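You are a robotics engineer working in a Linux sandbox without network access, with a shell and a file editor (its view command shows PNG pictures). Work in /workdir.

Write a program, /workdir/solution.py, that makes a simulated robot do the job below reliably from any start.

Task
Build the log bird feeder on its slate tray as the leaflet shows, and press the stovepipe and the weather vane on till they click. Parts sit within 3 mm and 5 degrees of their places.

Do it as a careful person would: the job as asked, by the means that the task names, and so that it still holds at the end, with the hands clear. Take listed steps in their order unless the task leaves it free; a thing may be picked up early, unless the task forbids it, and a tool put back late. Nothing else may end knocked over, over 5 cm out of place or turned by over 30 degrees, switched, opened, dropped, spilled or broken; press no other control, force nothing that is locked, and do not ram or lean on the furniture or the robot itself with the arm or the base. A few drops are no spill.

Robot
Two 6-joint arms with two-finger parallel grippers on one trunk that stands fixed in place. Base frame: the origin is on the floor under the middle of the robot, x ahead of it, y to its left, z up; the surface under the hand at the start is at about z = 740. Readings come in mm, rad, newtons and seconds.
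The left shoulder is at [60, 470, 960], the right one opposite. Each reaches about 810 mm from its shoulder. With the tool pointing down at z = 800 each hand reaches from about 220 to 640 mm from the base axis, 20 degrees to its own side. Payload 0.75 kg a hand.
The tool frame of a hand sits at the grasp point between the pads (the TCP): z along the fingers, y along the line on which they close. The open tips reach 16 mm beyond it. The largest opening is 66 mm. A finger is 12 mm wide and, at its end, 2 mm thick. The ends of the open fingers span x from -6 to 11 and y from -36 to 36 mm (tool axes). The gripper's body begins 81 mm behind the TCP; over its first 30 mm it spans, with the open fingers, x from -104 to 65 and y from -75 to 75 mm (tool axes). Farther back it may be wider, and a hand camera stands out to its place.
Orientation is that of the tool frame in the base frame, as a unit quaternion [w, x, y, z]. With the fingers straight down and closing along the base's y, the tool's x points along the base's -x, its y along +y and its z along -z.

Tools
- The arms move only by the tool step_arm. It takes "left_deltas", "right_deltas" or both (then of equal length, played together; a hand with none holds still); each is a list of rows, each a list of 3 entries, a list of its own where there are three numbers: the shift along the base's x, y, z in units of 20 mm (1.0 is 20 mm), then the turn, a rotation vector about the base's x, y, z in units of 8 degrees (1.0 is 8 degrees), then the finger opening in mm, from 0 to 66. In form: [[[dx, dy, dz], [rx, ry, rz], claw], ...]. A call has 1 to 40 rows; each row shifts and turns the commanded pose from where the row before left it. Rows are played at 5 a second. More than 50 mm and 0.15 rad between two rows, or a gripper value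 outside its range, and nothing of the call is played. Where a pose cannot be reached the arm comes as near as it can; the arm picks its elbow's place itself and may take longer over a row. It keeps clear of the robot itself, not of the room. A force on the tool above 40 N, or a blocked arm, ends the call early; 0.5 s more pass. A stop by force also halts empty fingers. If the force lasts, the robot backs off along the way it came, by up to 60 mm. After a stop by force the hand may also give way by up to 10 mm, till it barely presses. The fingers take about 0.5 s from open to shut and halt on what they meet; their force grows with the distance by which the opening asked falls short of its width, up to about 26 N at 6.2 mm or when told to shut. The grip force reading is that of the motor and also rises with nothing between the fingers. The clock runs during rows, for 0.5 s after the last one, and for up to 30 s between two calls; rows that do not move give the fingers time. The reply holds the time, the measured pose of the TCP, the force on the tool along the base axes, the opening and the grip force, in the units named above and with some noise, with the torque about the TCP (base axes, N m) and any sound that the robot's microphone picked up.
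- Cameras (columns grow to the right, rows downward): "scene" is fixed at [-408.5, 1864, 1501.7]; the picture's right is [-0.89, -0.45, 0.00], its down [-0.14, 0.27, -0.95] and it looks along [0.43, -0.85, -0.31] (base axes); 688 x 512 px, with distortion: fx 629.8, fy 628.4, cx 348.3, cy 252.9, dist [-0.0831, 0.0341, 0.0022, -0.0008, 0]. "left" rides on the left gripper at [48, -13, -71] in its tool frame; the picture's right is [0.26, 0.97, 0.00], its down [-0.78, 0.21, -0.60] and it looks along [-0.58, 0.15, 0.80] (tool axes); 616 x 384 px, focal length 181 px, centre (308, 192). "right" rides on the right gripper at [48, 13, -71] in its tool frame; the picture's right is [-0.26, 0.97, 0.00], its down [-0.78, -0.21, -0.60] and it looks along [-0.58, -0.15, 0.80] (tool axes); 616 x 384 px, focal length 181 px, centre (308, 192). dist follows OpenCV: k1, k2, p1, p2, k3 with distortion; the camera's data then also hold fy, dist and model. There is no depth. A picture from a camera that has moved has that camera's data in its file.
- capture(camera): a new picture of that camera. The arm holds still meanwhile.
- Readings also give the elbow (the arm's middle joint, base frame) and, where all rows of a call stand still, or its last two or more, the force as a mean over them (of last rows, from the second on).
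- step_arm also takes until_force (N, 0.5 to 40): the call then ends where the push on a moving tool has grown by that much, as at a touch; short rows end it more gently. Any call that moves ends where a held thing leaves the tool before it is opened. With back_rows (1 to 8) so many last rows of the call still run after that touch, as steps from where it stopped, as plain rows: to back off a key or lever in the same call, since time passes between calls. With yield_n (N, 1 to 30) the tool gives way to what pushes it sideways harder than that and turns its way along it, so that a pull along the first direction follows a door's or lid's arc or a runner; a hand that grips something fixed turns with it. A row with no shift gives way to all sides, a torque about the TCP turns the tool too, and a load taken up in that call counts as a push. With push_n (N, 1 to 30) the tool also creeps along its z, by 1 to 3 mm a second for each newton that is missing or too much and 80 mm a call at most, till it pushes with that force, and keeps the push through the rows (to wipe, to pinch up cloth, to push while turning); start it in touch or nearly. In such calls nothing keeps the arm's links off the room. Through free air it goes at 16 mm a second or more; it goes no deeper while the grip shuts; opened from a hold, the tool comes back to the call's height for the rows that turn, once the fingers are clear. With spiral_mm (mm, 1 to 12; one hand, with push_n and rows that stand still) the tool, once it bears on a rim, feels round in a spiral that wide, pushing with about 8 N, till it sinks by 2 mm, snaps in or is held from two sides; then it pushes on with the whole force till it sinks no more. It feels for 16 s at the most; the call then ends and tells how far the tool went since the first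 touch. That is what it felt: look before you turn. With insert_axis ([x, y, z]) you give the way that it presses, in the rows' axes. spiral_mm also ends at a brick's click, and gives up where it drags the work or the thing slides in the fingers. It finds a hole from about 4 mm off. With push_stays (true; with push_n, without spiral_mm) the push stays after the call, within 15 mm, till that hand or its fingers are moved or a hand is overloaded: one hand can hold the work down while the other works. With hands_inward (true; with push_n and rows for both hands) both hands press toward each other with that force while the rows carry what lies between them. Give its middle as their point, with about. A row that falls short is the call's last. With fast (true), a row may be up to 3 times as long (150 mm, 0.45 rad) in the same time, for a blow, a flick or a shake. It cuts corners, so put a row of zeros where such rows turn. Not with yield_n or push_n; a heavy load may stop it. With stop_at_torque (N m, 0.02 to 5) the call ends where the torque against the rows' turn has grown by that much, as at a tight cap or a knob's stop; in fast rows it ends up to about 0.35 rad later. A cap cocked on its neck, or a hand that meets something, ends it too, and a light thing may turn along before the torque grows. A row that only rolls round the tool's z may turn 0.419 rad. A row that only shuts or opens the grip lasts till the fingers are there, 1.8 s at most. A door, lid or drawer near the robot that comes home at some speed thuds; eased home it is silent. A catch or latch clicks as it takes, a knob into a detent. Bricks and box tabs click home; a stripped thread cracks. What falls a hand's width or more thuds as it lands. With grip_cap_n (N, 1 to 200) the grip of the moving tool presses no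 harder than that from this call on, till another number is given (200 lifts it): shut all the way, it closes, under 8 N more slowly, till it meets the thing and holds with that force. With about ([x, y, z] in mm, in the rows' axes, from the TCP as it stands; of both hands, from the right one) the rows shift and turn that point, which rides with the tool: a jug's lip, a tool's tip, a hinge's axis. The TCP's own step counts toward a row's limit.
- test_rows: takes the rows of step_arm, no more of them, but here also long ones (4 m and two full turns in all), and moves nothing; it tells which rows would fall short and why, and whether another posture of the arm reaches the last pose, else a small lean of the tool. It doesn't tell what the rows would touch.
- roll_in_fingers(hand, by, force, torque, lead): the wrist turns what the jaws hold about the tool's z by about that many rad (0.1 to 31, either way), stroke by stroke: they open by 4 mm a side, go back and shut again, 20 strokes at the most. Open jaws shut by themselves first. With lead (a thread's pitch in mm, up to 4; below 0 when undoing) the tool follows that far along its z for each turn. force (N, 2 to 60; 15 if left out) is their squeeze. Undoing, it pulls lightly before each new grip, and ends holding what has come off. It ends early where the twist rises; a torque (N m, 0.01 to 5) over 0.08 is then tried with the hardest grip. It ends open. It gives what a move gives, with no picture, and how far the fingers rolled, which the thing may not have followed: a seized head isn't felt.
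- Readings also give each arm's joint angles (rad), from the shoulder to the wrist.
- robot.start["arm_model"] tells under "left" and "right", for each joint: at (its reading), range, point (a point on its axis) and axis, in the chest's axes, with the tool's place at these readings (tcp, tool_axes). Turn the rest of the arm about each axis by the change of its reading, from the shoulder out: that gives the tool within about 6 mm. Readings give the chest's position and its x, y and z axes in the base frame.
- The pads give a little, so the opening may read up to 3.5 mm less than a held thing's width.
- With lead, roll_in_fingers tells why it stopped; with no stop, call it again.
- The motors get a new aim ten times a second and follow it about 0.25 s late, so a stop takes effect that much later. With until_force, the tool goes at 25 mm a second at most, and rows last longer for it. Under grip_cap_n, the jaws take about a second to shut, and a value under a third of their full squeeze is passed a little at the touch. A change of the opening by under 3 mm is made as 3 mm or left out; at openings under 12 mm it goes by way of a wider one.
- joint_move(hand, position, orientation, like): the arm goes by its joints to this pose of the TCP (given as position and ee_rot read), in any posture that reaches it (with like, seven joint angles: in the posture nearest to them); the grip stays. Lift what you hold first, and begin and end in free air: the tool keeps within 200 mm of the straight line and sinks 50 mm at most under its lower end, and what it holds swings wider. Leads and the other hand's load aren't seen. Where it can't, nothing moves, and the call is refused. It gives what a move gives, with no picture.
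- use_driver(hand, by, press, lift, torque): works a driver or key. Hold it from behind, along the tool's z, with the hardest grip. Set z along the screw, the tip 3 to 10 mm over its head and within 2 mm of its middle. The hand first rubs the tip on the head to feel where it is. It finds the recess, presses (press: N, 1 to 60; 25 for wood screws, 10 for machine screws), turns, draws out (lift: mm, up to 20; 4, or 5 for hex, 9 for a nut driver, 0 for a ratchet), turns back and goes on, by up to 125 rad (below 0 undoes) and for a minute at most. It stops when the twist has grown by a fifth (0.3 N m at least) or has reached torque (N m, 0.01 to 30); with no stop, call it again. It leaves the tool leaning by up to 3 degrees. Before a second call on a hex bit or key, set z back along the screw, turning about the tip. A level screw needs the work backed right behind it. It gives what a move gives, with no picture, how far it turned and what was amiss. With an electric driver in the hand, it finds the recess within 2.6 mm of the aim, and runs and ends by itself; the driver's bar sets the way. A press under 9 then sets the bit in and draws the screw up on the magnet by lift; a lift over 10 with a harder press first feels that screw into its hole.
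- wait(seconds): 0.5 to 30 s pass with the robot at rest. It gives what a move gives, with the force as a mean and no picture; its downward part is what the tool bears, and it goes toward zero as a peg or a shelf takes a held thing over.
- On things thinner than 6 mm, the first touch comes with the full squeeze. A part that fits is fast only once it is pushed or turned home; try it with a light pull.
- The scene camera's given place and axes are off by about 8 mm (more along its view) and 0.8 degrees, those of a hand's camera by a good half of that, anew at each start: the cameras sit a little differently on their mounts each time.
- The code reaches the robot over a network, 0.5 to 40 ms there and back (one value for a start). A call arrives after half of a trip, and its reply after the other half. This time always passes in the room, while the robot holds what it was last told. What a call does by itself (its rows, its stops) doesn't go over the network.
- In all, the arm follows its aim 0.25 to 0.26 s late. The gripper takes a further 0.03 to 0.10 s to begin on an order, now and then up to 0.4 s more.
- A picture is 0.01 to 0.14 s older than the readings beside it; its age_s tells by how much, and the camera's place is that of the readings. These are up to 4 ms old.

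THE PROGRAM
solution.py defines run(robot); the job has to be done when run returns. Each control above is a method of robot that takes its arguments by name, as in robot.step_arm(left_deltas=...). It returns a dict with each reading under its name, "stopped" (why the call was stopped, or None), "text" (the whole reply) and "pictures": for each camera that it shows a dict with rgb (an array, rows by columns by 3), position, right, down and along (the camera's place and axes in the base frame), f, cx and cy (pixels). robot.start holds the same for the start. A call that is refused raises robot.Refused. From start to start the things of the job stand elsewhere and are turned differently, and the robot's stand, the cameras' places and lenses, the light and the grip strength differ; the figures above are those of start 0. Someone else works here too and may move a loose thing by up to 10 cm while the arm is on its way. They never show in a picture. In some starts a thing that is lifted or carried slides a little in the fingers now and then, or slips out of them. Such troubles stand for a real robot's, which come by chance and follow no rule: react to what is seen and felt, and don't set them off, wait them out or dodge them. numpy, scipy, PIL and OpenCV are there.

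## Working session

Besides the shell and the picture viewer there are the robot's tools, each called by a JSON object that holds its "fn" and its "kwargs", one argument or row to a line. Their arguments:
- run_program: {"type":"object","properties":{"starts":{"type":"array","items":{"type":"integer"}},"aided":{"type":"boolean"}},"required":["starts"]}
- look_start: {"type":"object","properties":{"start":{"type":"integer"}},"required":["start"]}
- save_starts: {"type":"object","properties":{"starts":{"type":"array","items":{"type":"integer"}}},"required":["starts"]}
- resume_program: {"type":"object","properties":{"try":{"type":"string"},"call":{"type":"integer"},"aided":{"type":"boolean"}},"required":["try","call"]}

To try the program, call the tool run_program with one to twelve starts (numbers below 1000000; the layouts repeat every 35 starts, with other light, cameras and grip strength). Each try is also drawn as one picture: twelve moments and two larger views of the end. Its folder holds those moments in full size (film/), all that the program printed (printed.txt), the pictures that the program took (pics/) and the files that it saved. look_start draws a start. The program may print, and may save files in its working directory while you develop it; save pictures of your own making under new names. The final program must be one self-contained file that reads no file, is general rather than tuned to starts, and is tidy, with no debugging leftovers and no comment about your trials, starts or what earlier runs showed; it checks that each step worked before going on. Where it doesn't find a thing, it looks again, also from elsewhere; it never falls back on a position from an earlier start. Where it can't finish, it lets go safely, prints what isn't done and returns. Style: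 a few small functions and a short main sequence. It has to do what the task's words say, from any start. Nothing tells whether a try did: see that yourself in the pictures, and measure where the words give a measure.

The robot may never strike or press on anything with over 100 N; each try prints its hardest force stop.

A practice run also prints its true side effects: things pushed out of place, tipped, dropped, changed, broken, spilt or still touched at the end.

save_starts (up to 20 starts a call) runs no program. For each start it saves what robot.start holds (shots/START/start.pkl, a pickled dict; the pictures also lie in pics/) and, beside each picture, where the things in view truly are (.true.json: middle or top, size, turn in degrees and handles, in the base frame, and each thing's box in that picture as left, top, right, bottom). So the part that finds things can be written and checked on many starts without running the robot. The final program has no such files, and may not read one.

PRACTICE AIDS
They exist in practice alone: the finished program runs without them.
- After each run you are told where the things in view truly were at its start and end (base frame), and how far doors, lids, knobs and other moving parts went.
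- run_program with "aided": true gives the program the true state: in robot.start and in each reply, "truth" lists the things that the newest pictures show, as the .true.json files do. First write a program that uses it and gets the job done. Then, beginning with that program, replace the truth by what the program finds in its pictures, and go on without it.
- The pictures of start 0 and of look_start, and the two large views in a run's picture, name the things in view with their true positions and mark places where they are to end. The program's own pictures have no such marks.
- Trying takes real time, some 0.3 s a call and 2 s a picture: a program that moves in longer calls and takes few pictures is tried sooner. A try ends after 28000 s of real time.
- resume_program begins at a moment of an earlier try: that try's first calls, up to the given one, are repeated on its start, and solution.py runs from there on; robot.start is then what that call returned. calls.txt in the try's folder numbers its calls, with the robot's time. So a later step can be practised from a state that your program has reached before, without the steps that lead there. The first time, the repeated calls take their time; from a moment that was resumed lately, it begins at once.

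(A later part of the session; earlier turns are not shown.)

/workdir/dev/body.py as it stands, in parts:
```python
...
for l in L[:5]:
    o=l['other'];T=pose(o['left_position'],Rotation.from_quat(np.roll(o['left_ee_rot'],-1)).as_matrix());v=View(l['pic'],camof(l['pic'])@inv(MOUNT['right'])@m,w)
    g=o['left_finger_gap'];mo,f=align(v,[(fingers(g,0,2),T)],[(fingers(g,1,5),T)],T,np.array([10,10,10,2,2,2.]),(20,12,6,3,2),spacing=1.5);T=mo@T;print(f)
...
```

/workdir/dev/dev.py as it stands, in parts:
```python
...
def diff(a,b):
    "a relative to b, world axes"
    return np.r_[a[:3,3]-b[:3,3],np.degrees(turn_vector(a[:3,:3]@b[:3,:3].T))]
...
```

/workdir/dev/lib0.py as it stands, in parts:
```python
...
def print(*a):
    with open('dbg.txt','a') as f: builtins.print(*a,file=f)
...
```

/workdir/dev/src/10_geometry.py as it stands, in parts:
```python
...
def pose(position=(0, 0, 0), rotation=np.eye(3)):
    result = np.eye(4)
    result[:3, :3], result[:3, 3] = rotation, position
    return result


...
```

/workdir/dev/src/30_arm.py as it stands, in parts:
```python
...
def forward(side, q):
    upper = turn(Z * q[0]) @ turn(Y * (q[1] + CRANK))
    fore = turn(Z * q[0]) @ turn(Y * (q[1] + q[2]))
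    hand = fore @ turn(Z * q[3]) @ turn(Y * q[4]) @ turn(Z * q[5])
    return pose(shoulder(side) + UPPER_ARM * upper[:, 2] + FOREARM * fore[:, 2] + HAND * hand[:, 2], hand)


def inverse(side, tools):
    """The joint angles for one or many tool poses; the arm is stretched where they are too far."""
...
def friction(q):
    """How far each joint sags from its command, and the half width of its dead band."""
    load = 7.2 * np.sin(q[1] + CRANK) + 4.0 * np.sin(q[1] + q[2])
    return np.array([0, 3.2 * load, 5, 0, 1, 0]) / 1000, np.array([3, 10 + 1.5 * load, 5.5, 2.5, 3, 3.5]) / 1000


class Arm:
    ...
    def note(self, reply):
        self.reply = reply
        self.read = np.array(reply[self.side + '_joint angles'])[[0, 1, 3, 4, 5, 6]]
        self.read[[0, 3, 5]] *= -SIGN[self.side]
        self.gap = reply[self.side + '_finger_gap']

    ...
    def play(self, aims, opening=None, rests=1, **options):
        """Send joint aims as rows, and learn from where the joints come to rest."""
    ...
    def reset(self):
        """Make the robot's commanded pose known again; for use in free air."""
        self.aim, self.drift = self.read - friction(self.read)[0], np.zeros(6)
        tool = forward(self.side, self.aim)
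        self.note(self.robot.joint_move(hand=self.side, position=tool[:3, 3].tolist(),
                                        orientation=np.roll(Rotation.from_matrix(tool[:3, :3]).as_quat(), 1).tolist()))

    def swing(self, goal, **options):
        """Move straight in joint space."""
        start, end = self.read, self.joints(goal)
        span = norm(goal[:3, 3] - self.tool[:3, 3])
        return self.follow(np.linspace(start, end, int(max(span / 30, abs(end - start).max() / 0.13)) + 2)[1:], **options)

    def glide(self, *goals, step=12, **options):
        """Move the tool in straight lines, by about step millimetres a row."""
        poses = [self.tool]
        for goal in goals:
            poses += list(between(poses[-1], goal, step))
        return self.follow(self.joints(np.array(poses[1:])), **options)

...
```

View /workdir/start0/pics/000_scene.png

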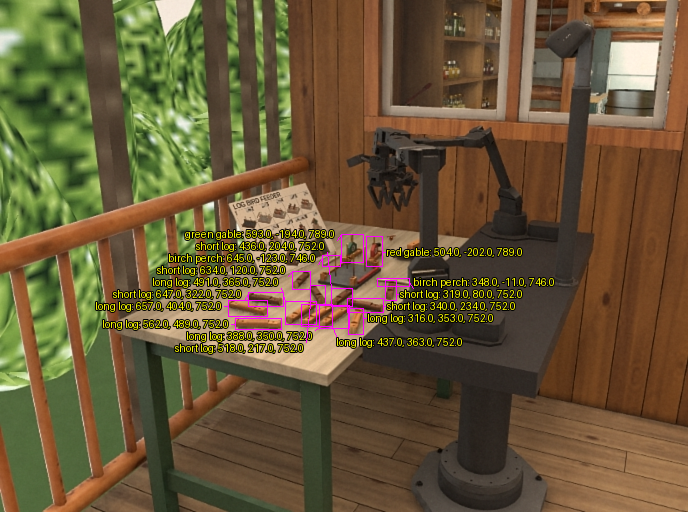

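```bash
cd /workdir; ls runs/013_start0 runs/013_start0/film pics shots/0 shots/0/pics start0/pics; cat runs/013_start0/dbg.txt | head -60; cat dev/maps.py; cat dev/show.py
```

```text
pics:

runs/013_start0:
a.png
calls.txt
dbg.txt
film
film.png
pics
printed.txt
solution.py

runs/013_start0/film:
00_0s.png
01_13s.png
02_22s.png
03_35s.png
04_47s.png
05_52s.png
06_64s.png
07_69s.png
08_81s.png
09_92s.png
10_98s.png
11_108s.png

shots/0:
pics
start.pkl

shots/0/pics:
000_left.json
000_left.png
000_left.true.json
000_right.json
000_right.png
000_right.true.json
000_scene.json
000_scene.png
000_scene.true.json

start0/pics:
000_left.json
000_left.png
000_right.json
000_right.png
000_scene.json
000_scene.png
True
   swing None [ 1.54  0.17 -0.63  0.12 -0.21  0.04] q [ 1  3 -3  5 -2 -2] [1.8, -1.3, 4.2] []
   glide None [ 0.62  0.34  2.07 -0.07 -0.15 -0.27] q [ 2 -5  0  4  4  2] [-8.0, 10.8, 11.3] []
   glide None [-1.07  0.92 -0.19  0.35 -0.09  0.17] q [ -3  -3   4   8  -1 -11] [0.1, 1.5, -7.0] []
[-45.26  41.04  69.29   4.56  44.92 130.15]
   swing None [ 0.31  1.87 -2.34  0.36  0.22 -0.21] q [ 3  3  1 -2  3  8] [-12.3, 12.0, 0.3] []
      see 0.98 0.86 holes [ 1.69  0.89 21.36  1.7   1.   21.69] H [ 0.3   0.27 -0.65  1.85 -0.1   0.05] corr [-1.14 -1.08 -0.49]
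trial (0, 0)
   glide None [ 0.44  1.51 -1.59  0.18  0.09 -0.08] q [ 2  1  3  0 -1  4] [-12.0, 13.4, -0.2] []
      see 0.98 0.86 holes [ 0.77 -0.79  5.17  0.77 -0.79  5.53] H [ 0.36  0.22 -0.64  3.35  0.04  0.12] corr [-0.18  0.79 -0.46]
   glide None [-0.25  1.   -0.74  0.1  -0.03  0.04] q [ 0 -2  6  2 -3 -2] [-11.9, 13.5, -0.6] []
      see 0.96 0.87 holes [1.31 0.5  5.97 1.31 0.33 6.34] H [ 0.39  0.2  -0.62  4.3   0.09  0.14] corr [-0.1   0.03 -0.09]
   glide None [-0.43  0.75 -0.28  0.02  0.26 -0.05] q [ 2 -1  2 -5  2  4] [-12.0, 14.1, -0.6] []
      see 0.96 0.86 holes [1.14 0.62 6.72 1.15 0.62 6.54] H [ 0.37  0.2  -0.64  4.54  0.06  0.13] corr [ 0.02 -0.02 -0.  ]
   glide None [-0.45 -1.25 -0.32  0.03 -0.18 -0.27] q [-2  1  0  2 -3  1] [-10.6, 12.1, -0.3] []
      see 0.97 0.83 holes [1.18 2.18 6.94 1.18 2.43 7.22] H [ 0.4   0.19 -0.62  4.62  0.1   0.16] corr [ 0.08 -0.36  0.13]
   glide None [ 1.3  -3.15 11.31 -0.77 -0.68  0.17] q [ -2 -12 -12   1   7  -5] [2.5, -4.0, 14.2] []
      see 0.99 0.87 holes [-0.15  4.   -0.32 -0.14  3.29  0.25] H [ 0.19 -0.41  2.01 15.42 -0.18  0.53] corr [-0.62  0.61  0.02]
   glide None [-1.15 -1.06 -0.67 -0.1   0.25  0.1 ] q [-1  3 -4 -4  4 -2] [-15.6, 16.5, -3.0] []
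      see 0.98 0.86 holes [ 1.03  2.77 24.73  1.03  2.55 24.8 ] H [ 0.34 -0.43  2.1  16.73  0.06  0.58] corr [ 1.11 -0.6   0.21]
trial (0, 0)
   glide None [-0.32 -0.87 -0.26 -0.36 -0.02  0.11] q [ 0 -2  5 -3 -7 -4] [-0.6, 2.3, 2.4] []
      see 0.99 0.87 holes [1.29 1.85 7.51 1.29 1.54 7.45] H [ 0.31 -0.42  2.09 16.37  0.    0.55] corr [-0.33  0.2   0.28]
   glide None [ 0.66 -0.41  4.36 -0.09 -0.52 -0.04] q [-1 -6 -1  6  0 -2] [16.6, -19.7, -0.6] []
      see 0.99 0.87 holes [-0.07  1.85 10.89 -0.07  1.68 11.48] H [ 0.32 -0.41  2.09 16.55  0.03  0.55] corr [ 0.08 -0.41 -0.19]
   glide None [-0.93  0.96 -2.56  0.08  0.29 -0.03] q [ 1 -1 10 -3 -5  0] [0.9, -1.0, 2.9] []
      see 0.98 0.87 holes [ 1.65  0.01  5.61  1.65 -0.06  5.22] H [ 0.29 -0.41  2.1  15.94 -0.07  0.55] corr [-0.19  0.1   0.46]
   glide None [-0.47 -0.54  2.27 -0.    0.   -0.16] q [-1 -2 -4 -1  5  3] [13.5, -14.9, -2.1] []
      see 0.98 0.88 holes [0.97 1.61 9.45 0.98 1.64 9.77] H [ 0.32 -0.43  2.09 16.13  0.03  0.54] corr [ 0.11 -0.   -0.43]
   glide None [ 1.52 -0.91 10.85 -0.48 -0.53  0.3 ] q [  0 -11 -13   1  13  -2] [1.7, -6.1, 18.3] []
      see 0.99 0.9 holes [-0.44  1.74 -2.34 -0.43  1.43 -1.5 ] H [ 0.34 -0.46  2.18 16.14  0.12  0.39] corr [-0.49  0.36  0.59]
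   glide None [ 0.14 -0.11  0.71 -0.03  0.08  0.45] q [  0   4 -10   0   8  -6] [-1.6, 1.3, -7.0] []
      see 0.98 0.86 holes [-0.11  1.47 24.62 -0.11  0.85 24.86] H [ 0.42 -0.46  2.22 16.74  0.32  0.39] corr [ 0.74 -0.29 -0.68]
trial (0, 0)
   glide None [ 1.68  0.43 -0.84 -0.15 -0.11  0.75] q [  2   6  -8   2   2 -12] [4.0, -4.7, 4.8] []
      see 0.99 0.88 holes [-1.21  1.08  6.64 -1.2  -0.04  6.68] H [ 0.38 -0.44  2.19 16.22  0.21  0.37] corr [-0.36 -0.2   0.41]
   glide None [ 0.43 -1.51  2.2   0.06  0.14 -0.28] q [  0   7 -22  -4  15  10] [14.4, -17.4, -1.7] []
      see 0.99 0.88 holes [-0.02  2.27  9.16 -0.02  2.37  9.11] H [ 0.41 -0.46  2.22 16.83  0.31  0.38] corr [ 0.08  0.11 -0.32]
   glide None [ 0.67  1.08  0.92 -0.24 -0.21  0.18] q [ 2 -8 12  1 -9 -4] [17.5, -19.1, -0.5] []
      see 0.99 0.88 holes [-0.57  0.18  8.68 -0.57 -0.27  8.9 ] H [ 0.33 -0.44  2.18 15.77  0.1   0.35] corr [ 0.09 -0.17  0.02]
   glide None [ 0.64 -0.   -4.26  0.22  0.18  0.2 ] q [ 1 12 -9  0  3 -2] [5.3, -6.3, 3.8] []
      see 0.99 0.93 holes [  0.57   1.18 -17.09   0.57   0.97 -17.57] H [ 0.24 -0.44  2.17 15.68 -0.05  0.29] corr [-0.17  0.49  0.51]
   glide None [-1.39  0.53 -2.62  0.14  0.48  0.07] q [ 0  2  4 -5  2  0] [-1.0, 2.0, -6.4] []
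      see 0.99 0.87 holes [ 1.42  0.88 22.59  1.42  0.65 22.79] H [ 0.39 -0.44  2.18 16.38  0.25  0.35] corr [ 0.2  -0.26 -0.73]
trial (1.5, 0)
   glide None [ 0.6  -0.56 -0.08 -0.15 -0.17  0.14] q [ 0  1 -2  1 -3 -4] [4.5, -4.2, 4.4] []
      see 1.0 0.87 holes [1.92 1.71 7.22 1.92 1.38 7.31] H [ 0.39 -0.46  2.19 16.21  0.26  0.35] corr [-0.03  0.24  0.63]
   glide None [-1.48  0.05  0.5   0.03  0.29 -0.22] q [ 0 -3  4 -5  2  5] [12.3, -15.1, -3.2] []
      see 0.99 0.87 holes [3.62 1.52 7.86 3.62 1.62 7.77] H [ 0.4  -0.45  2.21 16.59  0.28  0.37] corr [-0.07 -0.27 -0.31]
   glide None [-1.12  1.32 -1.96  0.23  0.17 -0.14] q [ 0 -4 13  0 -5  1] [-9.7, 12.7, 0.0] []
      see 0.99 0.91 holes [ 3.53 -0.3   4.96  3.53 -0.27  4.7 ] H [ 0.38 -0.44  2.19 16.29  0.24  0.36] corr [-0.11  0.05  0.22]
   glide None [ 0.2  -0.46  2.82 -0.18 -0.25 -0.03] q [-1 -5  1  1 -1 -1] [6.8, -7.8, -3.6] []
      see 0.98 0.88 holes [2.39 1.49 9.11 2.39 1.51 9.47] H [ 0.4  -0.46  2.21 16.67  0.29  0.36] corr [ 0.07 -0.07 -0.09]
   glide None [ 2.06 -0.08 -2.05  0.31 -0.14  0.25] q [  1  13 -18   5   8  -3] [3.5, -1.8, 4.8] []
      see 0.98 0.92 holes [  0.25   0.91 -15.85   0.25   0.55 -15.65] H [ 0.31 -0.45  2.25 16.91  0.37  0.3 ] corr [-0.23  0.57  0.  ]
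   glide None [ 1.19  0.21 -0.46  0.15 -0.03  0.53] q [  1   9 -16   3  11  -6] [-1.4, 1.9, -7.0] []
      see 1.0 0.85 holes [-0.65  1.78 23.55 -0.64  1.05 23.91] H [ 0.37 -0.44  2.22 16.88  0.49  0.31] corr [ 0.49 -0.89 -0.45]
trial (0, 1.5)
   glide None [ 1.59 -0.86  8.73 -0.47 -0.43  0.36] q [  1  -5 -18   0  13  -2] [13.8, -15.5, 1.5] []
      see 1.0 0.87 holes [-0.57  3.73 15.63 -0.56  3.09 16.31] H [ 0.39 -0.44  2.21 16.7   0.53  0.31] corr [-0.22  0.21  0.  ]
import pickle,numpy as np,cv2,json
ims=[]
for s in range(35):
    st=pickle.load(open(f'shots/{s}/start.pkl','rb'))
    X,Y=np.meshgrid(np.arange(850,150,-2.5),np.arange(650,-650,-2.5),indexing='ij')
    P=np.stack([X,Y,X*0+748],-1)
    out=np.zeros(X.shape+(3,),np.uint8);best=np.full(X.shape,1e9)
    for c in ['left','right']:
        p=st['pictures'][c];d=P-p['position'];z=d@p['along']
        u=(d@p['right']/z*p['f']+p['cx']).astype(np.float32);v=(d@p['down']/z*p['f']+p['cy']).astype(np.float32)
        im=cv2.remap(p['rgb'],u,v,cv2.INTER_LINEAR)
        g=p['rgb'].astype(int);dark=((g.max(2)<55)&(g.max(2)-g.min(2)<18)).astype(np.uint8)
        dark=cv2.dilate(cv2.morphologyEx(dark,cv2.MORPH_OPEN,np.ones((7,7))),np.ones((5,5)))
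        dk=cv2.remap(dark,u,v,cv2.INTER_NEAREST,borderValue=1)
        cost=np.linalg.norm(d,axis=-1)+dk*1e4+(z<0)*1e5
        m=cost<best;out[m]=im[m];best[m]=cost[m]
    out=np.ascontiguousarray(out[:,:,::-1])
    for sy in (470,-470): cv2.circle(out,(int((650-sy)/2.5),int((850-60)/2.5)),int(590/2.5),(255,255,0),1)
    cv2.putText(out,str(s),(5,20),0,.7,(0,255,255),2)
    ims.append(out)
ims.append(ims[0]*0)
for k in range(2):
    cv2.imwrite(f'/tmp/m{k}.png',np.vstack([np.hstack(ims[k*18+i*3:k*18+i*3+3]) for i in range(6)]))
import pickle,cv2,numpy as np,sys
# show.py log idx,idx.. x0 y0 x1 y1 scale cols  (coordinates of the raw picture; shown turned by 180)
L=pickle.load(open(sys.argv[1],'rb'));ids=[int(i) for i in sys.argv[2].split(',')]
x0,y0,x1,y1=map(int,sys.argv[3:7]);s=float(sys.argv[7]);cols=int(sys.argv[8])
ims=[]
for i in ids:
    a=L[i]['pic']['rgb'][y0:y1,x0:x1,::-1][::-1,::-1]
    a=cv2.resize(a,None,fx=s,fy=s,interpolation=cv2.INTER_CUBIC);cv2.putText(a,str(i),(5,20),0,.7,(0,255,255),2);ims.append(a)
while len(ims)%cols: ims.append(ims[0]*0)
cv2.imwrite('/tmp/a.png',np.vstack([np.hstack(ims[i:i+cols]) for i in range(0,len(ims),cols)]))
```

```bash
cd /workdir; python dev/maps.py; python -c "
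import cv2
a=cv2.imread('/tmp/m0.png');print(a.shape)"
```

```text
(1680, 1560, 3)
```

View /tmp/m0.png

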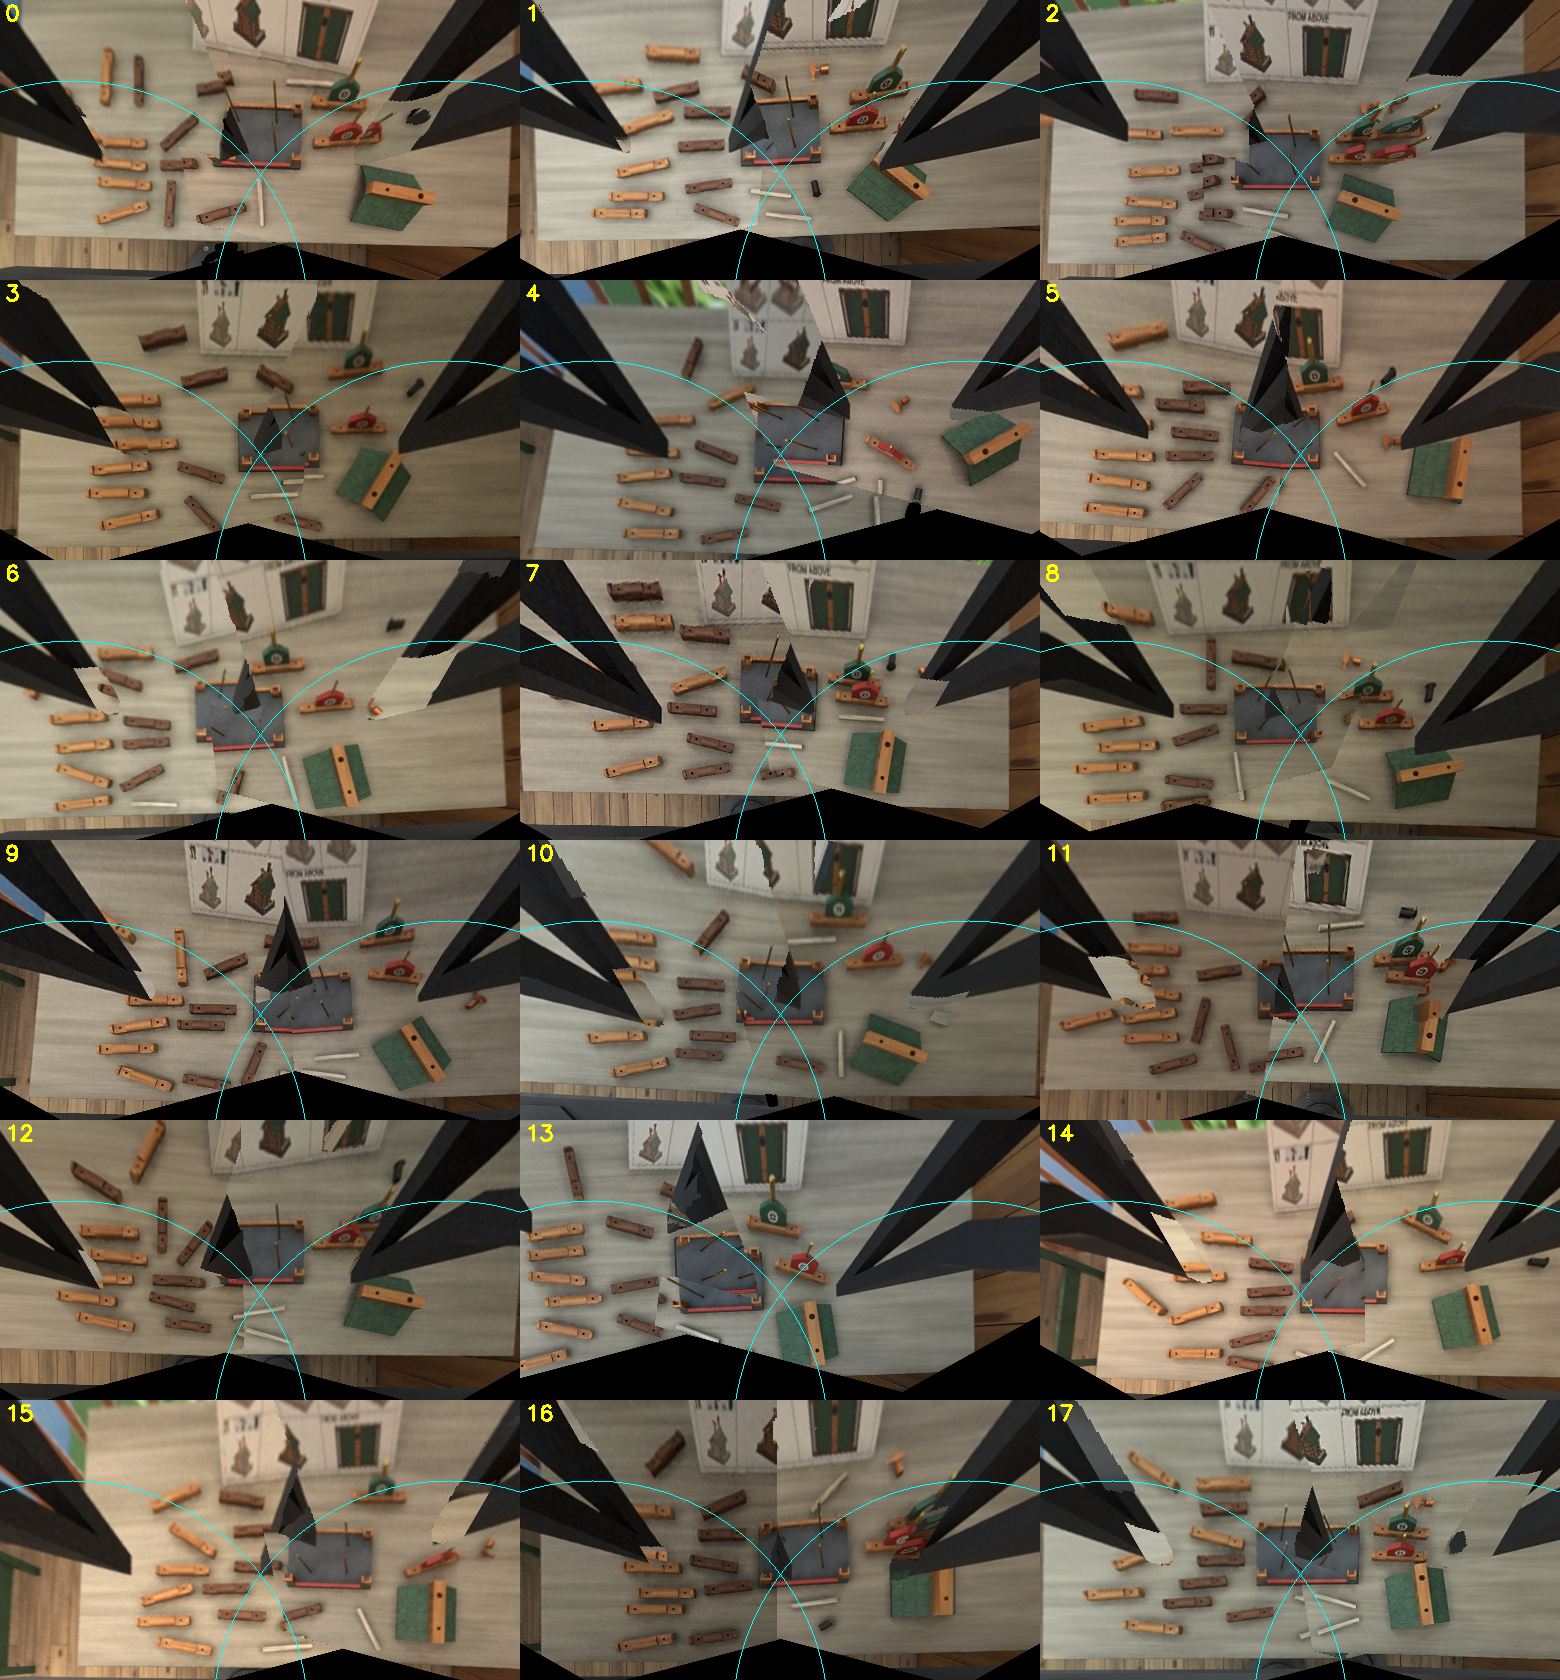

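```bash
cd /workdir; cat runs/012_start0/solution.py; cat dev/fric.py; ls runs/012_start0; head -c 1500 runs/013_start0/calls.txt
```

```text
import sys; sys.path.insert(0,'/workdir/dev')
from dev import *
def grasp(s,pitch,roll,flip=0,depth=7):
    R=spin(Z,flip)@spin(X,roll)@spin(Y,pitch)@DOWNWARD
    return pose(np.array([s,0,0])+spin(Z,flip)@spin(X,roll)@(-Z*depth)-R@[4,0,16],R)
def run(robot):
    A=Arm(robot,'left');A.white=white_of(robot.start['pictures']['left']);dbg(A.find_mount(robot.start['pictures']['left']))
    A.offsets=np.radians([-0.28,0.36,-0.49,1.38,0.56,-1.6]);ims=[]
    T=all_truth(0);things=[(SHAPES[n],f) for n,f in T]
    i=[k for k,(n,f) in enumerate(T) if abs(f[0,3]-319)<2 and abs(f[1,3]-80)<2][0];sh,F=things.pop(i)
    if F[1,0]<0: F=F@pose(rotation=spin(Z,180))
    def go(kind,*g,**kw):
        st=getattr(A,kind)(*g,**kw);dbg('  ',kind,st,diff(A.tool,g[-1]),'q',np.round((A.read-A.joints(g[-1]))*1000).astype(int),A.reply['left_force'],A.gap,A.reply['left_finger_force'],[k for k in A.reply if 'sound' in k or 'reach' in k])
    for pitch,roll,s in [(0,0,0),(30,0,0),(0,20,0),(0,-20,0),(20,-35,0),(20,0,35)]:
        dbg('trial',pitch,roll,s)
        G=grasp(s,pitch,roll);go('swing',shifted(F@G@pose((0,0,-50)),(0,0,15)),opening=45,rests=2)
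        v=A.look();m,f=align(v,[(sh,F)],things,F,(5,5,2,.5,.5,3),(12,8,4,2,2));F=m@F;dbg('  seen',f,F[:3,3],heading(F));ims.append(draw(v,[(sh,F)],things,s=1.25))
        go('glide',F@G,rests=2);v=A.look();m,f=align(v,[(sh,F)],things,F,(3,3,3,1,1,2),(6,4,2,2));dbg('  before',f,rel(inv(A.tool)@m@F,inv(G)));H=inv(A.tool)@m@F
        A.grip(0);go('glide',shifted(A.tool,(0,0,50)),rests=2)
        v=A.look();W=A.tool@H;m,f=align(v,[(sh,W)],things,W,(3,3,3,10,5,3),(12,8,4,2,2));dbg('  held',f,rel(inv(A.tool)@m@W,inv(G)),'gap',A.gap);ims.append(draw(v,[(sh,m@W)],things,s=1.25));H=inv(A.tool)@m@W
        robot.wait(seconds=5);v=A.look();W=A.tool@H;m,f=align(v,[(sh,W)],things,W,(3,3,3,10,5,3),(4,2,2));dbg('  later',f,rel(inv(A.tool)@m@W,inv(G)))
        go('glide',shifted(F,(0,0,.5))@inv(H),rests=2,step=8);A.grip(45);go('glide',shifted(F@G@pose((0,0,-50)),(0,0,15)))
    sheet(ims,3,'a.png')
    g=A.tool;r=robot.joint_move(hand='left',position=forward('left',A.aim)[:3,3].tolist(),orientation=np.roll(Rotation.from_matrix(forward('left',A.aim)[:3,:3]).as_quat(),1).tolist());dbg(r['text']);A.note(r);dbg(diff(A.tool,g))
    go('glide',shifted(g,(0,0,40)));go('glide',g);go('glide',shifted(g,(0,0,40)));go('glide',g)
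exec(open('/workdir/dev/err2.py').read().split('for s in out:')[0])
from scipy.optimize import least_squares
for s in out:
  for side in ('left','right'):
    D=[o for o in out[s] if o['side']==side]
    U0=np.array([o['u'] for o in D]);dU=U0-np.array([o['u0'] for o in D]);Q=np.array([lib0.rawq(side,o['r']) for o in D])
    T=np.array([jac(side,q,np.zeros(3))[1] for q in U0]);P=[lib0.fk(side,u) for u in U0];sg=np.sign(dU);k=abs(dU)>0.06
    def res(x):
        U=np.array([lib0.ik(side,p+x[:3],R@turn(x[3:6]/1000)) for p,R in P])
        return ((Q-U)*1000-(x[6:12]*T-sg*(x[12:18]+x[18:24]*abs(T))))*k
    r=least_squares(lambda x:np.r_[res(x).ravel(),x[6:]*.3],np.zeros(24),loss='soft_l1',f_scale=3);x=r.x
    print(s,side,'cmd',x[:3],x[3:6],'sag',x[6:12],'band',x[12:18],x[18:24],'rms',res(x).std(0))
a.png
calls.txt
dbg.txt
film
film.png
pics
printed.txt
solution.py
1 0.8 s joint_move
2 6.2 s step_arm
3 6.2 s capture
4 8.4 s step_arm
5 9.9 s step_arm
6 13.0 s step_arm
7 21.7 s step_arm
8 29.4 s step_arm
9 29.4 s capture
10 31.1 s step_arm
11 31.1 s capture
12 32.3 s step_arm
13 32.3 s capture
14 33.5 s step_arm
15 33.5 s capture
16 34.7 s step_arm
17 34.8 s capture
18 37.4 s step_arm
19 37.4 s capture
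20 39.2 s step_arm
21 39.2 s capture
22 40.9 s step_arm
23 40.9 s capture
24 42.1 s step_arm
25 42.1 s capture
26 43.4 s step_arm
27 43.4 s capture
28 44.6 s step_arm
29 44.6 s capture
30 47.2 s step_arm
31 47.3 s capture
32 49.3 s step_arm
33 49.3 s capture
34 51.1 s step_arm
35 51.2 s capture
36 52.4 s step_arm
37 52.4 s capture
38 53.6 s step_arm
39 53.6 s capture
40 56.3 s step_arm
41 56.3 s capture
42 58.5 s step_arm
43 58.5 s capture
44 60.4 s step_arm
45 60.4 s capture
46 61.6 s step_arm
47 61.6 s capture
48 62.8 s step_arm
49 62.8 s capture
50 64.1 s step_arm
51 64.1 s capture
52 66.7 s step_arm
53 66.7 s capture
54 69.2 s step_arm
55 69.2 s capture
56 70.8 s step_arm
57 70.8 s capture
58 72.2 s step_arm
59 72.2 s capture
60 73.5 s step_arm
61 73.5 s capture
62 74.7 s step_arm
63 74.7 s capture
64 77.3 s step_arm
65 77.4 s capture
66 79.4 s step_arm
67 79.4 s capture
68 80.8 s step_arm
69 80.9 s capture
70 82.1 s step_arm
71 82.1 s capture
72 83.3 s step_arm
73 83.3 s capture
74 84.8 s step_arm
75 84.8 s capture
76 86.6 s step_arm
77 86.6 s capture
78 89.1 s step_arm
79 89.1 s capture
80 90.7 s step_arm
81 90.7 s capture
82 92.0 s s
```

```bash
cd /workdir; cat > solution.py <<'EOF'
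import sys; sys.path.insert(0,'/workdir/dev')
from dev import *
def run(robot):
    A=Arm(robot,'left');A.reset();L=[]
    q0=np.radians([-45.26,41.04,69.29,4.56,44.92,130.15])
    A.swing(forward('left',q0)@pose((0,0,-20)));A.glide(forward('left',q0),rests=2)
    def rec(tag):
        r=A.reply;L.append(dict(tag=tag,aim=A.aim.copy(),read=A.read.copy(),pos=r['left_position'],rot=r['left_ee_rot'],f=r['left_force'],t=r['time']))
    base=q0-friction(q0)[0]
    for j in (0,1,2,4):
        d=0.004 if j==1 else 0.002
        for k in list(range(0,12))+list(range(12,-12,-1))+list(range(-12,1)):
            a=base.copy();a[j]+=k*d;A.play([a],rests=0);rec(j)
    for k in list(range(0,12))+list(range(12,-12,-1))+list(range(-12,1)):
        A.play([base+k*np.array([2,4,2,2,2,2])/1000],rests=0);rec('all')
    for i in range(3):
        A.note(robot.wait(seconds=2));rec('wait')
    rng=np.random.default_rng(0)
    for i in range(10):
        off=rng.normal(size=6)*0.01
        band=friction(q0)[1]
        A.play([base+off+band*s*(-1)**(k//2) for k,s in enumerate(np.repeat(np.linspace(1.5,0.5,8),2))]+[base+off],rests=1);rec('dither')
    pickle.dump(L,open('log.pkl','wb'))
EOF
```

```text
(no output)
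```

{"fn": "run_program", "kwargs": {
  "starts": [0]
}}

```text
start 0: the program ran to its end; ended at 244 s after 261 calls; force stops 0; side effects: none; picture: runs/014_start0/film.png
truly, at the start (base frame, mm): birch perch middle [348.0, -11.0, 746.0], turned -175.0 degrees; birch perch middle [645.0, -123.0, 746.0], turned -91.0 degrees; long log middle [316.0, 353.0, 752.0], turned -72.0 degrees; long log middle [388.0, 350.0, 752.0], turned -94.0 degrees; short log middle [340.0, 234.0, 752.0], turned 178.0 degrees; short log middle [319.0, 80.0, 752.0], turned 108.0 degrees; long log middle [437.0, 363.0, 752.0], turned -95.0 degrees; long log middle [491.0, 365.0, 752.0], turned -92.0 degrees; short log middle [436.0, 204.0, 752.0], turned -90.0 degrees; short log middle [518.0, 217.0, 752.0], turned -47.0 degrees; long log middle [562.0, 489.0, 752.0], turned -159.0 degrees; long log middle [657.0, 404.0, 752.0], turned -3.0 degrees; short log middle [647.0, 322.0, 752.0], turned -179.0 degrees; short log middle [634.0, 120.0, 752.0], turned 101.0 degrees; red gable middle [504.0, -202.0, 789.0], turned -83.0 degrees; green gable middle [593.0, -194.0, 789.0], turned -91.0 degrees
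truly, at the end (base frame, mm): birch perch middle [348.0, -11.0, 746.0], turned -175.0 degrees; birch perch middle [645.0, -123.0, 746.0], turned -91.0 degrees; long log middle [316.0, 353.0, 752.0], turned -72.0 degrees; long log middle [388.0, 350.0, 752.0], turned -94.0 degrees; short log middle [340.0, 234.0, 752.0], turned 178.0 degrees; short log middle [319.0, 80.0, 752.0], turned 108.0 degrees; long log middle [437.0, 363.0, 752.0], turned -95.0 degrees; long log middle [491.0, 365.0, 752.0], turned -92.0 degrees; short log middle [436.0, 204.0, 752.0], turned -90.0 degrees; short log middle [518.0, 217.0, 752.0], turned -47.0 degrees; long log middle [562.0, 489.0, 752.0], turned -159.0 degrees; long log middle [657.0, 404.0, 752.0], turned -3.0 degrees; short log middle [647.0, 322.0, 752.0], turned -179.0 degrees; short log middle [634.0, 120.0, 752.0], turned 101.0 degrees; red gable middle [504.0, -202.0, 789.0], turned -83.0 degrees; green gable middle [593.0, -194.0, 789.0], turned -91.0 degrees
```

```bash
cd /workdir; cat > /tmp/h.py <<'EOF'
import sys; sys.path.insert(0,'/workdir/dev')
from dev import *
import matplotlib
EOF
python /tmp/h.py 2>&1 | tail -1
cat > /tmp/h.py <<'EOF'
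import sys; sys.path.insert(0,'/workdir/dev')
from dev import *
L=pickle.load(open('runs/014_start0/log.pkl','rb'))
q0=np.radians([-45.26,41.04,69.29,4.56,44.92,130.15]);base=q0-friction(q0)[0];print(friction(q0))
for j in (0,1,2,4):
    D=[l for l in L if l['tag']==j]
    print('joint',j);print(' aim ',' '.join('%3d'%round((l['aim'][j]-base[j])*1000) for l in D));print(' read',' '.join('%3d'%round((l['read'][j]-q0[j])*1000) for l in D))
    print(' others',[np.round((l['read']-q0)*1000).astype(int).tolist() for l in D[::8]])
D=[l for l in L if l['tag'] in('all','wait')]
print('all')
for j in range(6): print(' read',' '.join('%3d'%round((l['read'][j]-q0[j])*1000) for l in D))
for l in L:
    if l['tag']=='dither': print(np.round((l['read']-l['aim']-friction(q0)[0])*1000))
print([l['t'] for l in L[:5]])
EOF
python /tmp/h.py
```

```text
ModuleNotFoundError: No module named 'matplotlib'
(array([0.  , 0.03, 0.01, 0.  , 0.  , 0.  ]), array([0.  , 0.02, 0.01, 0.  , 0.  , 0.  ]))
joint 0
 aim    0   2   4   6   8  10  12  14  16  18  20  22  24  22  20  18  16  14  12  10   8   6   4   2   0  -2  -4  -6  -8 -10 -12 -14 -16 -18 -20 -22 -24 -22 -20 -18 -16 -14 -12 -10  -8  -6  -4  -2   0
 read  -1  -1   1   5   6   8  10  10  12  15  17  20  20  22  22  22  20  20  17  15  12   8   5   5   3   1  -2  -4  -8  -8  -8  -9 -11 -15 -18 -22 -23 -23 -23 -23 -20 -16 -16 -15 -11  -9  -8  -6  -4
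 others [[-1, 0, 2, 2, 3, 0], [12, -2, 1, 4, 0, -1], [20, -2, 2, -3, -2, 4], [3, -4, 2, 0, 3, 2], [-11, -4, 1, -3, 3, 0], [-20, -4, 2, 6, -4, -3], [-4, -6, 2, 2, 0, -1]]
joint 1
 aim    0   4   8  12  16  20  24  28  32  36  40  44  48  44  40  36  32  28  24  20  16  12   8   4   0  -4  -8 -12 -16 -20 -24 -28 -32 -36 -40 -44 -48 -44 -40 -36 -32 -28 -24 -20 -16 -12  -8  -4   0
 read  -6  -6  -6  -6  -4  -4   5   5   5  14  14  15  22  24  24  24  24  24  24  24  24  22  22  22  22  21  19  12  10   3   0  -4  -7 -11 -11 -18 -23 -23 -23 -23 -23 -23 -25 -25 -25 -25 -25 -23 -23
 others [[-4, -6, 2, 2, 0, -1], [-1, 5, 1, -3, -6, 2], [-1, 24, 2, -5, 1, 6], [-1, 22, -1, 0, 3, -3], [-1, -7, -1, 2, 3, -3], [-1, -23, -3, 4, -2, -3], [-1, -23, 2, 0, 1, 2]]
joint 2
 aim    0   2   4   6   8  10  12  14  16  18  20  22  24  22  20  18  16  14  12  10   8   6   4   2   0  -2  -4  -6  -8 -10 -12 -14 -16 -18 -20 -22 -24 -22 -20 -18 -16 -14 -12 -10  -8  -6  -4  -2   0
 read   1   1   1   1   6   7   7  14  16  16  16  16  16  18  18  18  18  18  20  18  18  16  11   9   9   2   2  -3  -8  -8 -10 -10 -15 -15 -17 -17 -20 -22 -22 -20 -20 -15 -13 -13 -13  -6   1   1   1
 others [[-1, -21, 1, -1, 3, 2], [-1, -20, 16, 0, -2, 4], [-1, -20, 18, -1, 1, 4], [-1, -18, 9, -1, 1, 4], [1, -16, -15, -1, 7, 4], [1, -16, -20, -1, 0, 4], [1, -14, 1, -1, -4, -1]]
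joint 4
 aim    0   2   4   6   8  10  12  14  16  18  20  22  24  22  20  18  16  14  12  10   8   6   4   2   0  -2  -4  -6  -8 -10 -12 -14 -16 -18 -20 -22 -24 -22 -20 -18 -16 -14 -12 -10  -8  -6  -4  -2   0
 read  -4  -4  -4  -4  -4  14  12  12  12  12  12  10  10  10  12  12  14  14  14  14   5   5   5   5   7  -4  -2   1   1  -9  -9  -9  -9  -9  -9 -20 -18 -18 -18 -18 -20 -20 -20 -20 -16 -16 -13 -13 -13
 others [[1, -14, 1, -1, -4, -1], [1, -14, 1, -1, 12, 2], [1, -13, 6, 0, 14, 2], [1, -13, 2, -1, 7, 2], [1, -13, -1, -1, -9, 2], [-1, -11, -1, -1, -20, 0], [-1, -11, 4, 2, -13, 0]]
all
 read  -1   1   5   5   5   6  12  12  13  15  19  22  22  24  22  20  20  15  13  13  10   6   6   5   3   1  -1  -2  -4  -6  -8 -11 -11 -15 -18 -22 -22 -22 -22 -20 -16 -16 -15 -11 -11  -9  -8  -4  -1  -1  -1   1
 read -11 -11 -11 -11  -7  -4   0   5   5   8  14  19  22  24  24  24  24  24  24  22  22  22  22  22  22  19  15   8   8   3  -4  -7  -9 -20 -20 -23 -28 -28 -30 -30 -30 -30 -30 -30 -30 -30 -30 -28 -21 -21 -20 -20
 read   4   4   4   9  11  14  14  14  18  21  21  21  21  21  21  21  21  21  20  11   6   6   2   2   2   2   1   1  -1  -1  -5  -5  -6  -8 -13 -13 -15 -15 -15 -15 -15 -15 -13 -12 -12 -12  -8  -5  -3  -3  -3  -3
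 read   2   4  -1   7   6  14   9  18  18  16  16  21  23  19  25  25  13  18  16   4  11  13   4   4   0  -1  -3  -7  -8 -12 -14 -15 -15 -15 -17 -17 -28 -28 -28 -28 -24 -14 -14 -10  -8  -7  -1  -3  -3  -3  -3  -5
 read -11  -6   0  -2   5   5   7   7   7   8  10  17  17  22  19  19  19  12  12  12  17  10  12  12   3   3   3   0  -2  -7 -14 -14 -14 -21 -16 -21 -21 -25 -20 -20 -18 -18 -13 -11  -9  -9  -9  -9   1   1   1   3
 read   0   4  13   2   6   6  14  14  18  21  20  27  23  30  14  18  20   9   7  18   9   4   4   2   2   0  -1  -1  -3  -3  -3  -7  -8 -10 -14 -19 -17 -17 -17 -14 -12 -12  -8 -10 -10  -8  -7   0   6   6   6   6
[ 4.  4.  0. -1. -6.  6.]
[-0. -5.  4. -4. -1.  6.]
[ 1. -0. -3. -0.  1.  4.]
[ 1.  1. -5. -2.  7.  6.]
[-1. -5. -3.  2.  5.  0.]
[-1.  2. -2.  8. -2. -6.]
[ 0. -3. -2.  6.  2. -8.]
[-1. -1.  4.  3. -3. -1.]
[-1.  1.  0.  2. -2. -6.]
[ 2. -4.  4.  4. -6. -3.]
[8.6, 9.3, 10.0, 10.7, 11.5]
```

```bash
cd /workdir; cat > /tmp/h.py <<'EOF'
import sys; sys.path.insert(0,'/workdir/dev')
from dev import *
L=pickle.load(open('runs/014_start0/log.pkl','rb'))
q0=np.radians([-45.26,41.04,69.29,4.56,44.92,130.15]);base=q0-friction(q0)[0]
T0=forward('left',q0)
for l in L[:14]+L[98:112]+L[-16:]:
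    T=pose(l['pos'],Rotation.from_quat(np.roll(l['rot'],-1)).as_matrix())
    print(l['tag'],np.round((l['aim']-base)*1000),np.round((l['read']-q0)*1000),np.round((inverse('left',T)-q0)*1000,1),diff(T,forward('left',l['read']))[:3],diff(T,forward('left',l['aim']+q0-base))[:3])
EOF
python /tmp/h.py
```

```text
0 [0. 0. 0. 0. 0. 0.] [-1. -0.  2.  2.  3.  0.] [-1.4 -1.5  1.4  2.6  2.6 -1.5] [ 0.06 -0.34  0.9 ] [-0.81  0.15  0.24]
0 [2. 0. 0. 0. 0. 0.] [-1. -0.  1.  0.  3.  2.] [-0.9 -2.4  2.6 -0.1  0.6  2.5] [ 0.06 -0.05  0.76] [-1.66 -0.82  0.44]
0 [4. 0. 0. 0. 0. 0.] [ 1. -0.  1. -1.  3.  4.] [ 0.1 -2.6  1.9 -0.7  1.4  3.8] [-0.28 -0.52  1.07] [-2.1  -1.39  0.74]
0 [6. 0. 0. 0. 0. 0.] [ 5. -0.  1. -1.  3.  4.] [ 3.9 -0.3 -3.4 -2.3  7.1  4.8] [-0.26 -0.86  1.17] [-1.25 -0.86  0.84]
0 [8. 0. 0. 0. 0. 0.] [ 6. -0.  1. -1.  3.  4.] [ 5.2 -2.3  1.  -1.4  2.   1.2] [-0.18 -0.6   1.17] [-1.59 -1.04  0.84]
0 [10.  0.  0.  0.  0.  0.] [ 8. -2. -1. -3.  3.  4.] [ 7.3 -2.1  0.4 -2.6  2.3  4. ] [-0.56 -0.04 -0.65] [-1.63 -1.22  0.94]
0 [12.  0.  0.  0.  0.  0.] [10. -2. -1. -5.  3.  7.] [10.1 -2.3 -0.5 -4.4  3.1  7.8] [-0.1   0.28 -0.33] [-1.36 -1.1   1.24]
0 [14.  0.  0.  0.  0.  0.] [10. -2. -1.  4.  1. -1.] [ 9.3 -1.6 -1.8  7.7  3.1 -5.8] [-0.16  0.27 -0.4 ] [-1.1  -1.38  1.44]
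0 [16.  0.  0.  0.  0.  0.] [12. -2.  1.  4. -0. -1.] [12.2 -1.6 -1.5  4.8  1.1 -3.4] [ 0.39 -0.08  0.25] [-0.83 -1.46  1.44]
0 [18.  0.  0.  0.  0.  0.] [15. -2.  1.  4. -0. -1.] [14.5 -2.3 -0.1  3.5  0.3 -0.4] [-0.16 -0.4   0.25] [-0.96 -1.35  1.44]
0 [20.  0.  0.  0.  0.  0.] [17. -2.  1.  4. -0. -1.] [17.3 -2.  -0.2  2.4  0.1  0.9] [ 0.11 -0.18  0.15] [-0.69 -1.13  1.34]
0 [22.  0.  0.  0.  0.  0.] [20. -2.  1.  4. -0. -1.] [19.2 -1.7 -1.6  4.3  2.6 -2.3] [-0.24 -0.41  0.25] [-0.62 -0.92  1.44]
0 [24.  0.  0.  0.  0.  0.] [20. -2.  1.  2. -2. -1.] [21.  -2.3  0.3  2.2 -0.7 -1.6] [0.32 0.55 0.01] [-0.85 -1.31  1.34]
0 [22.  0.  0.  0.  0.  0.] [22. -2.  2.  2. -2. -1.] [21.4 -2.5  0.7  2.  -0.9 -1. ] [-0.2  -0.34  0.37] [ 0.08 -0.22  1.34]
2 [0. 0. 0. 0. 0. 0.] [ -1. -21.   1.  -1.   3.   2.] [  0.2 -21.2  -1.9  -2.7   4.9   5.8] [0.61 0.12 0.72] [ 0.99 -1.25 13.14]
2 [0. 0. 2. 0. 0. 0.] [ -1. -21.   1.  -1.   3.   2.] [  0.2 -21.2  -1.9  -2.7   4.9   5.8] [0.61 0.12 0.72] [ 1.39 -1.65 13.87]
2 [0. 0. 4. 0. 0. 0.] [ -1. -21.   1.  -1.   3.   2.] [  0.4 -20.8  -2.3  -2.8   4.9   6. ] [0.71 0.12 0.62] [ 1.89 -2.06 14.5 ]
2 [0. 0. 6. 0. 0. 0.] [ -1. -21.   1.  -1.   1.   2.] [  0.4 -20.6  -2.   -2.7   4.4   5.9] [0.47 0.39 0.24] [ 2.29 -2.47 15.03]
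2 [0. 0. 8. 0. 0. 0.] [ -1. -21.   6.  -1.  -4.   2.] [ -0.4 -20.7   3.5  -1.8  -1.    4.2] [0.16 0.18 0.16] [ 2.   -2.77 14.26]
2 [ 0.  0. 10.  0.  0.  0.] [ -1. -21.   7.  -3.  -4.   2.] [ -1.2 -21.2   5.8  -0.6  -2.6   0.7] [0.16 0.17 0.15] [ 2.01 -3.18 14.58]
2 [ 0.  0. 12.  0.  0.  0.] [ -1. -21.   7.  -3.  -4.   4.] [ -0.2 -21.    8.5  -3.   -4.3   2.8] [-0.04  0.67 -0.85] [ 2.21 -3.1  14.3 ]
2 [ 0.  0. 14.  0.  0.  0.] [ -1. -20.  14.  -3.  -4.   4.] [ -0.6 -20.1  13.6  -1.1  -2.8   1.3] [ 0.21  0.51 -0.16] [ 1.42 -2.21 12.53]
2 [ 0.  0. 16.  0.  0.  0.] [ -1. -20.  16.   0.  -2.   4.] [  0.  -20.3  15.4  -0.8  -3.1   5.8] [0.53 0.15 0.21] [ 1.83 -2.02 12.75]
2 [ 0.  0. 18.  0.  0.  0.] [ -1. -20.  16.   2.  -2.   2.] [ -0.5 -20.   15.1   2.   -1.5   1.7] [ 0.23  0.16 -0.01] [ 2.14 -2.23 13.27]
2 [ 0.  0. 20.  0.  0.  0.] [ -1. -20.  16.   0.  -0.   2.] [ -0.  -20.1  15.6  -2.    1.1   2.5] [ 0.07  0.38 -0.22] [ 1.95 -2.35 13.59]
2 [ 0.  0. 22.  0.  0.  0.] [ -1. -20.  16.  -1.   1.   4.] [ -0.4 -19.6  15.   -0.5   2.6   3.4] [ 0.19  0.44 -0.32] [ 2.26 -2.66 14.11]
2 [ 0.  0. 24.  0.  0.  0.] [ -1. -20.  16.  -1.   1.   4.] [ -0.4 -19.7  16.3  -0.4   1.4   3.3] [ 0.09  0.54 -0.62] [ 2.58 -2.98 14.52]
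2 [ 0.  0. 22.  0.  0.  0.] [ -1. -20.  18.  -1.   1.   4.] [  0.3 -19.4  16.3  -2.9   2.3   5.4] [ 0.39  0.33 -0.19] [ 2.06 -2.36 13.51]
all [-4. -8. -4. -4. -4. -4.] [ -8. -30.  -8.  -1.  -9.  -7.] [ -7.1 -30.   -7.5  -2.7  -9.3  -5.9] [ 0.07  0.37 -0.52] [ 1.39 -3.93 15.21]
all [-2. -4. -2. -2. -2. -2.] [ -4. -28.  -5.  -3.  -9.   0.] [ -4.  -28.8  -6.7  -1.8  -5.8  -1.1] [0.02 0.23 0.56] [ 2.03 -3.83 17.23]
all [0. 0. 0. 0. 0. 0.] [ -1. -21.  -3.  -3.   1.   6.] [ -0.5 -22.4  -4.3  -5.8   2.4   6.7] [-0.   -0.13  0.88] [ 1.19 -2.75 14.94]
wait [0. 0. 0. 0. 0. 0.] [ -1. -21.  -3.  -3.   1.   6.] [ -0.2 -21.   -4.9  -4.2   3.6   6.2] [0.2  0.27 0.18] [ 1.39 -2.35 14.24]
wait [0. 0. 0. 0. 0. 0.] [ -1. -20.  -3.  -3.   1.   6.] [  0.5 -20.   -5.7  -6.7   4.6   8.3] [0.26 0.31 0.39] [ 1.39 -2.25 13.84]
wait [0. 0. 0. 0. 0. 0.] [  1. -20.  -3.  -5.   3.   6.] [  0.2 -19.1  -6.   -4.6   5.5   6.9] [-0.15 -0.44  0.08] [ 1.39 -2.05 13.34]
dither [ 1. -1.  6.  1. -5.  4.] [  5.   3.   7.   0. -11.   9.] [  5.1   1.1   9.5   0.7 -12.9   9.2] [-0.12  0.32  0.1 ] [ 1.7   1.43 -1.98]
dither [ 13.   9.  -7. -13.  -6.   0.] [ 13.   5.  -3. -17.  -7.   6.] [ 13.9   5.8  -4.7 -19.4  -5.3   5.2] [ 0.12  0.19 -0.34] [-0.64  0.06  1.23]
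dither [-23.  -2. -12.  -7.  -5.  -3.] [-22.  -2. -15.  -8.  -4.   0.] [-21.3  -2.4 -17.3  -8.9  -1.    1.7] [0.23 0.21 0.54] [1.12 0.3  1.54]
dither [ 4. 10. -1. 14. -7.  4.] [ 5. 12. -6. 11. -0.  9.] [ 4.2 11.9 -8.  10.8 -0.2  7.5] [-0.02 -0.75  0.52] [ 0.24 -0.62  1.  ]
dither [ 9.  1. -7. -9. -5.  2.] [  8.  -4. -10.  -8.  -0.   2.] [  6.6  -3.6 -11.5  -6.1   2.9  -0.6] [-0.55 -0.23 -0.18] [-0.47 -0.86  3.7 ]
dither [-10.  -2.  -2.   5.   2.   4.] [-11.  -0.  -3.  13.  -0.  -3.] [-11.3   1.2  -8.   12.6   4.3  -4.3] [ 0.12 -0.43  0.4 ] [ 1.02 -0.61  0.21]
dither [ -7.  -1.   8.  15. -13.  15.] [ -6.  -4.   6.  21. -11.   7.] [ -5.7  -2.8   2.9  21.4 -10.1   5.7] [ 0.5  -0.17  0.04] [1.82 0.21 2.6 ]
dither [13.  8.  3. -3. 15. 20.] [13.  7.  7. -1. 12. 18.] [14.3  6.4  7.  -4.1 11.3 20. ] [0.23 0.19 0.09] [-0.16  0.6  -0.46]
dither [ 18.  13.   4. -12.  -0.   7.] [ 17.  14.   4. -10.  -2.   0.] [ 18.   12.4   4.4 -12.   -2.    3. ] [0.17 0.31 0.51] [ 0.15 -0.12  0.32]
dither [-13.   4.   4.   7. -12.  -7.] [-11.  -0.   9.  11. -18. -10.] [-11.4  -0.9   9.4   8.1 -17.   -7.5] [-0.68 -0.2  -0.  ] [0.69 0.74 1.55]
```

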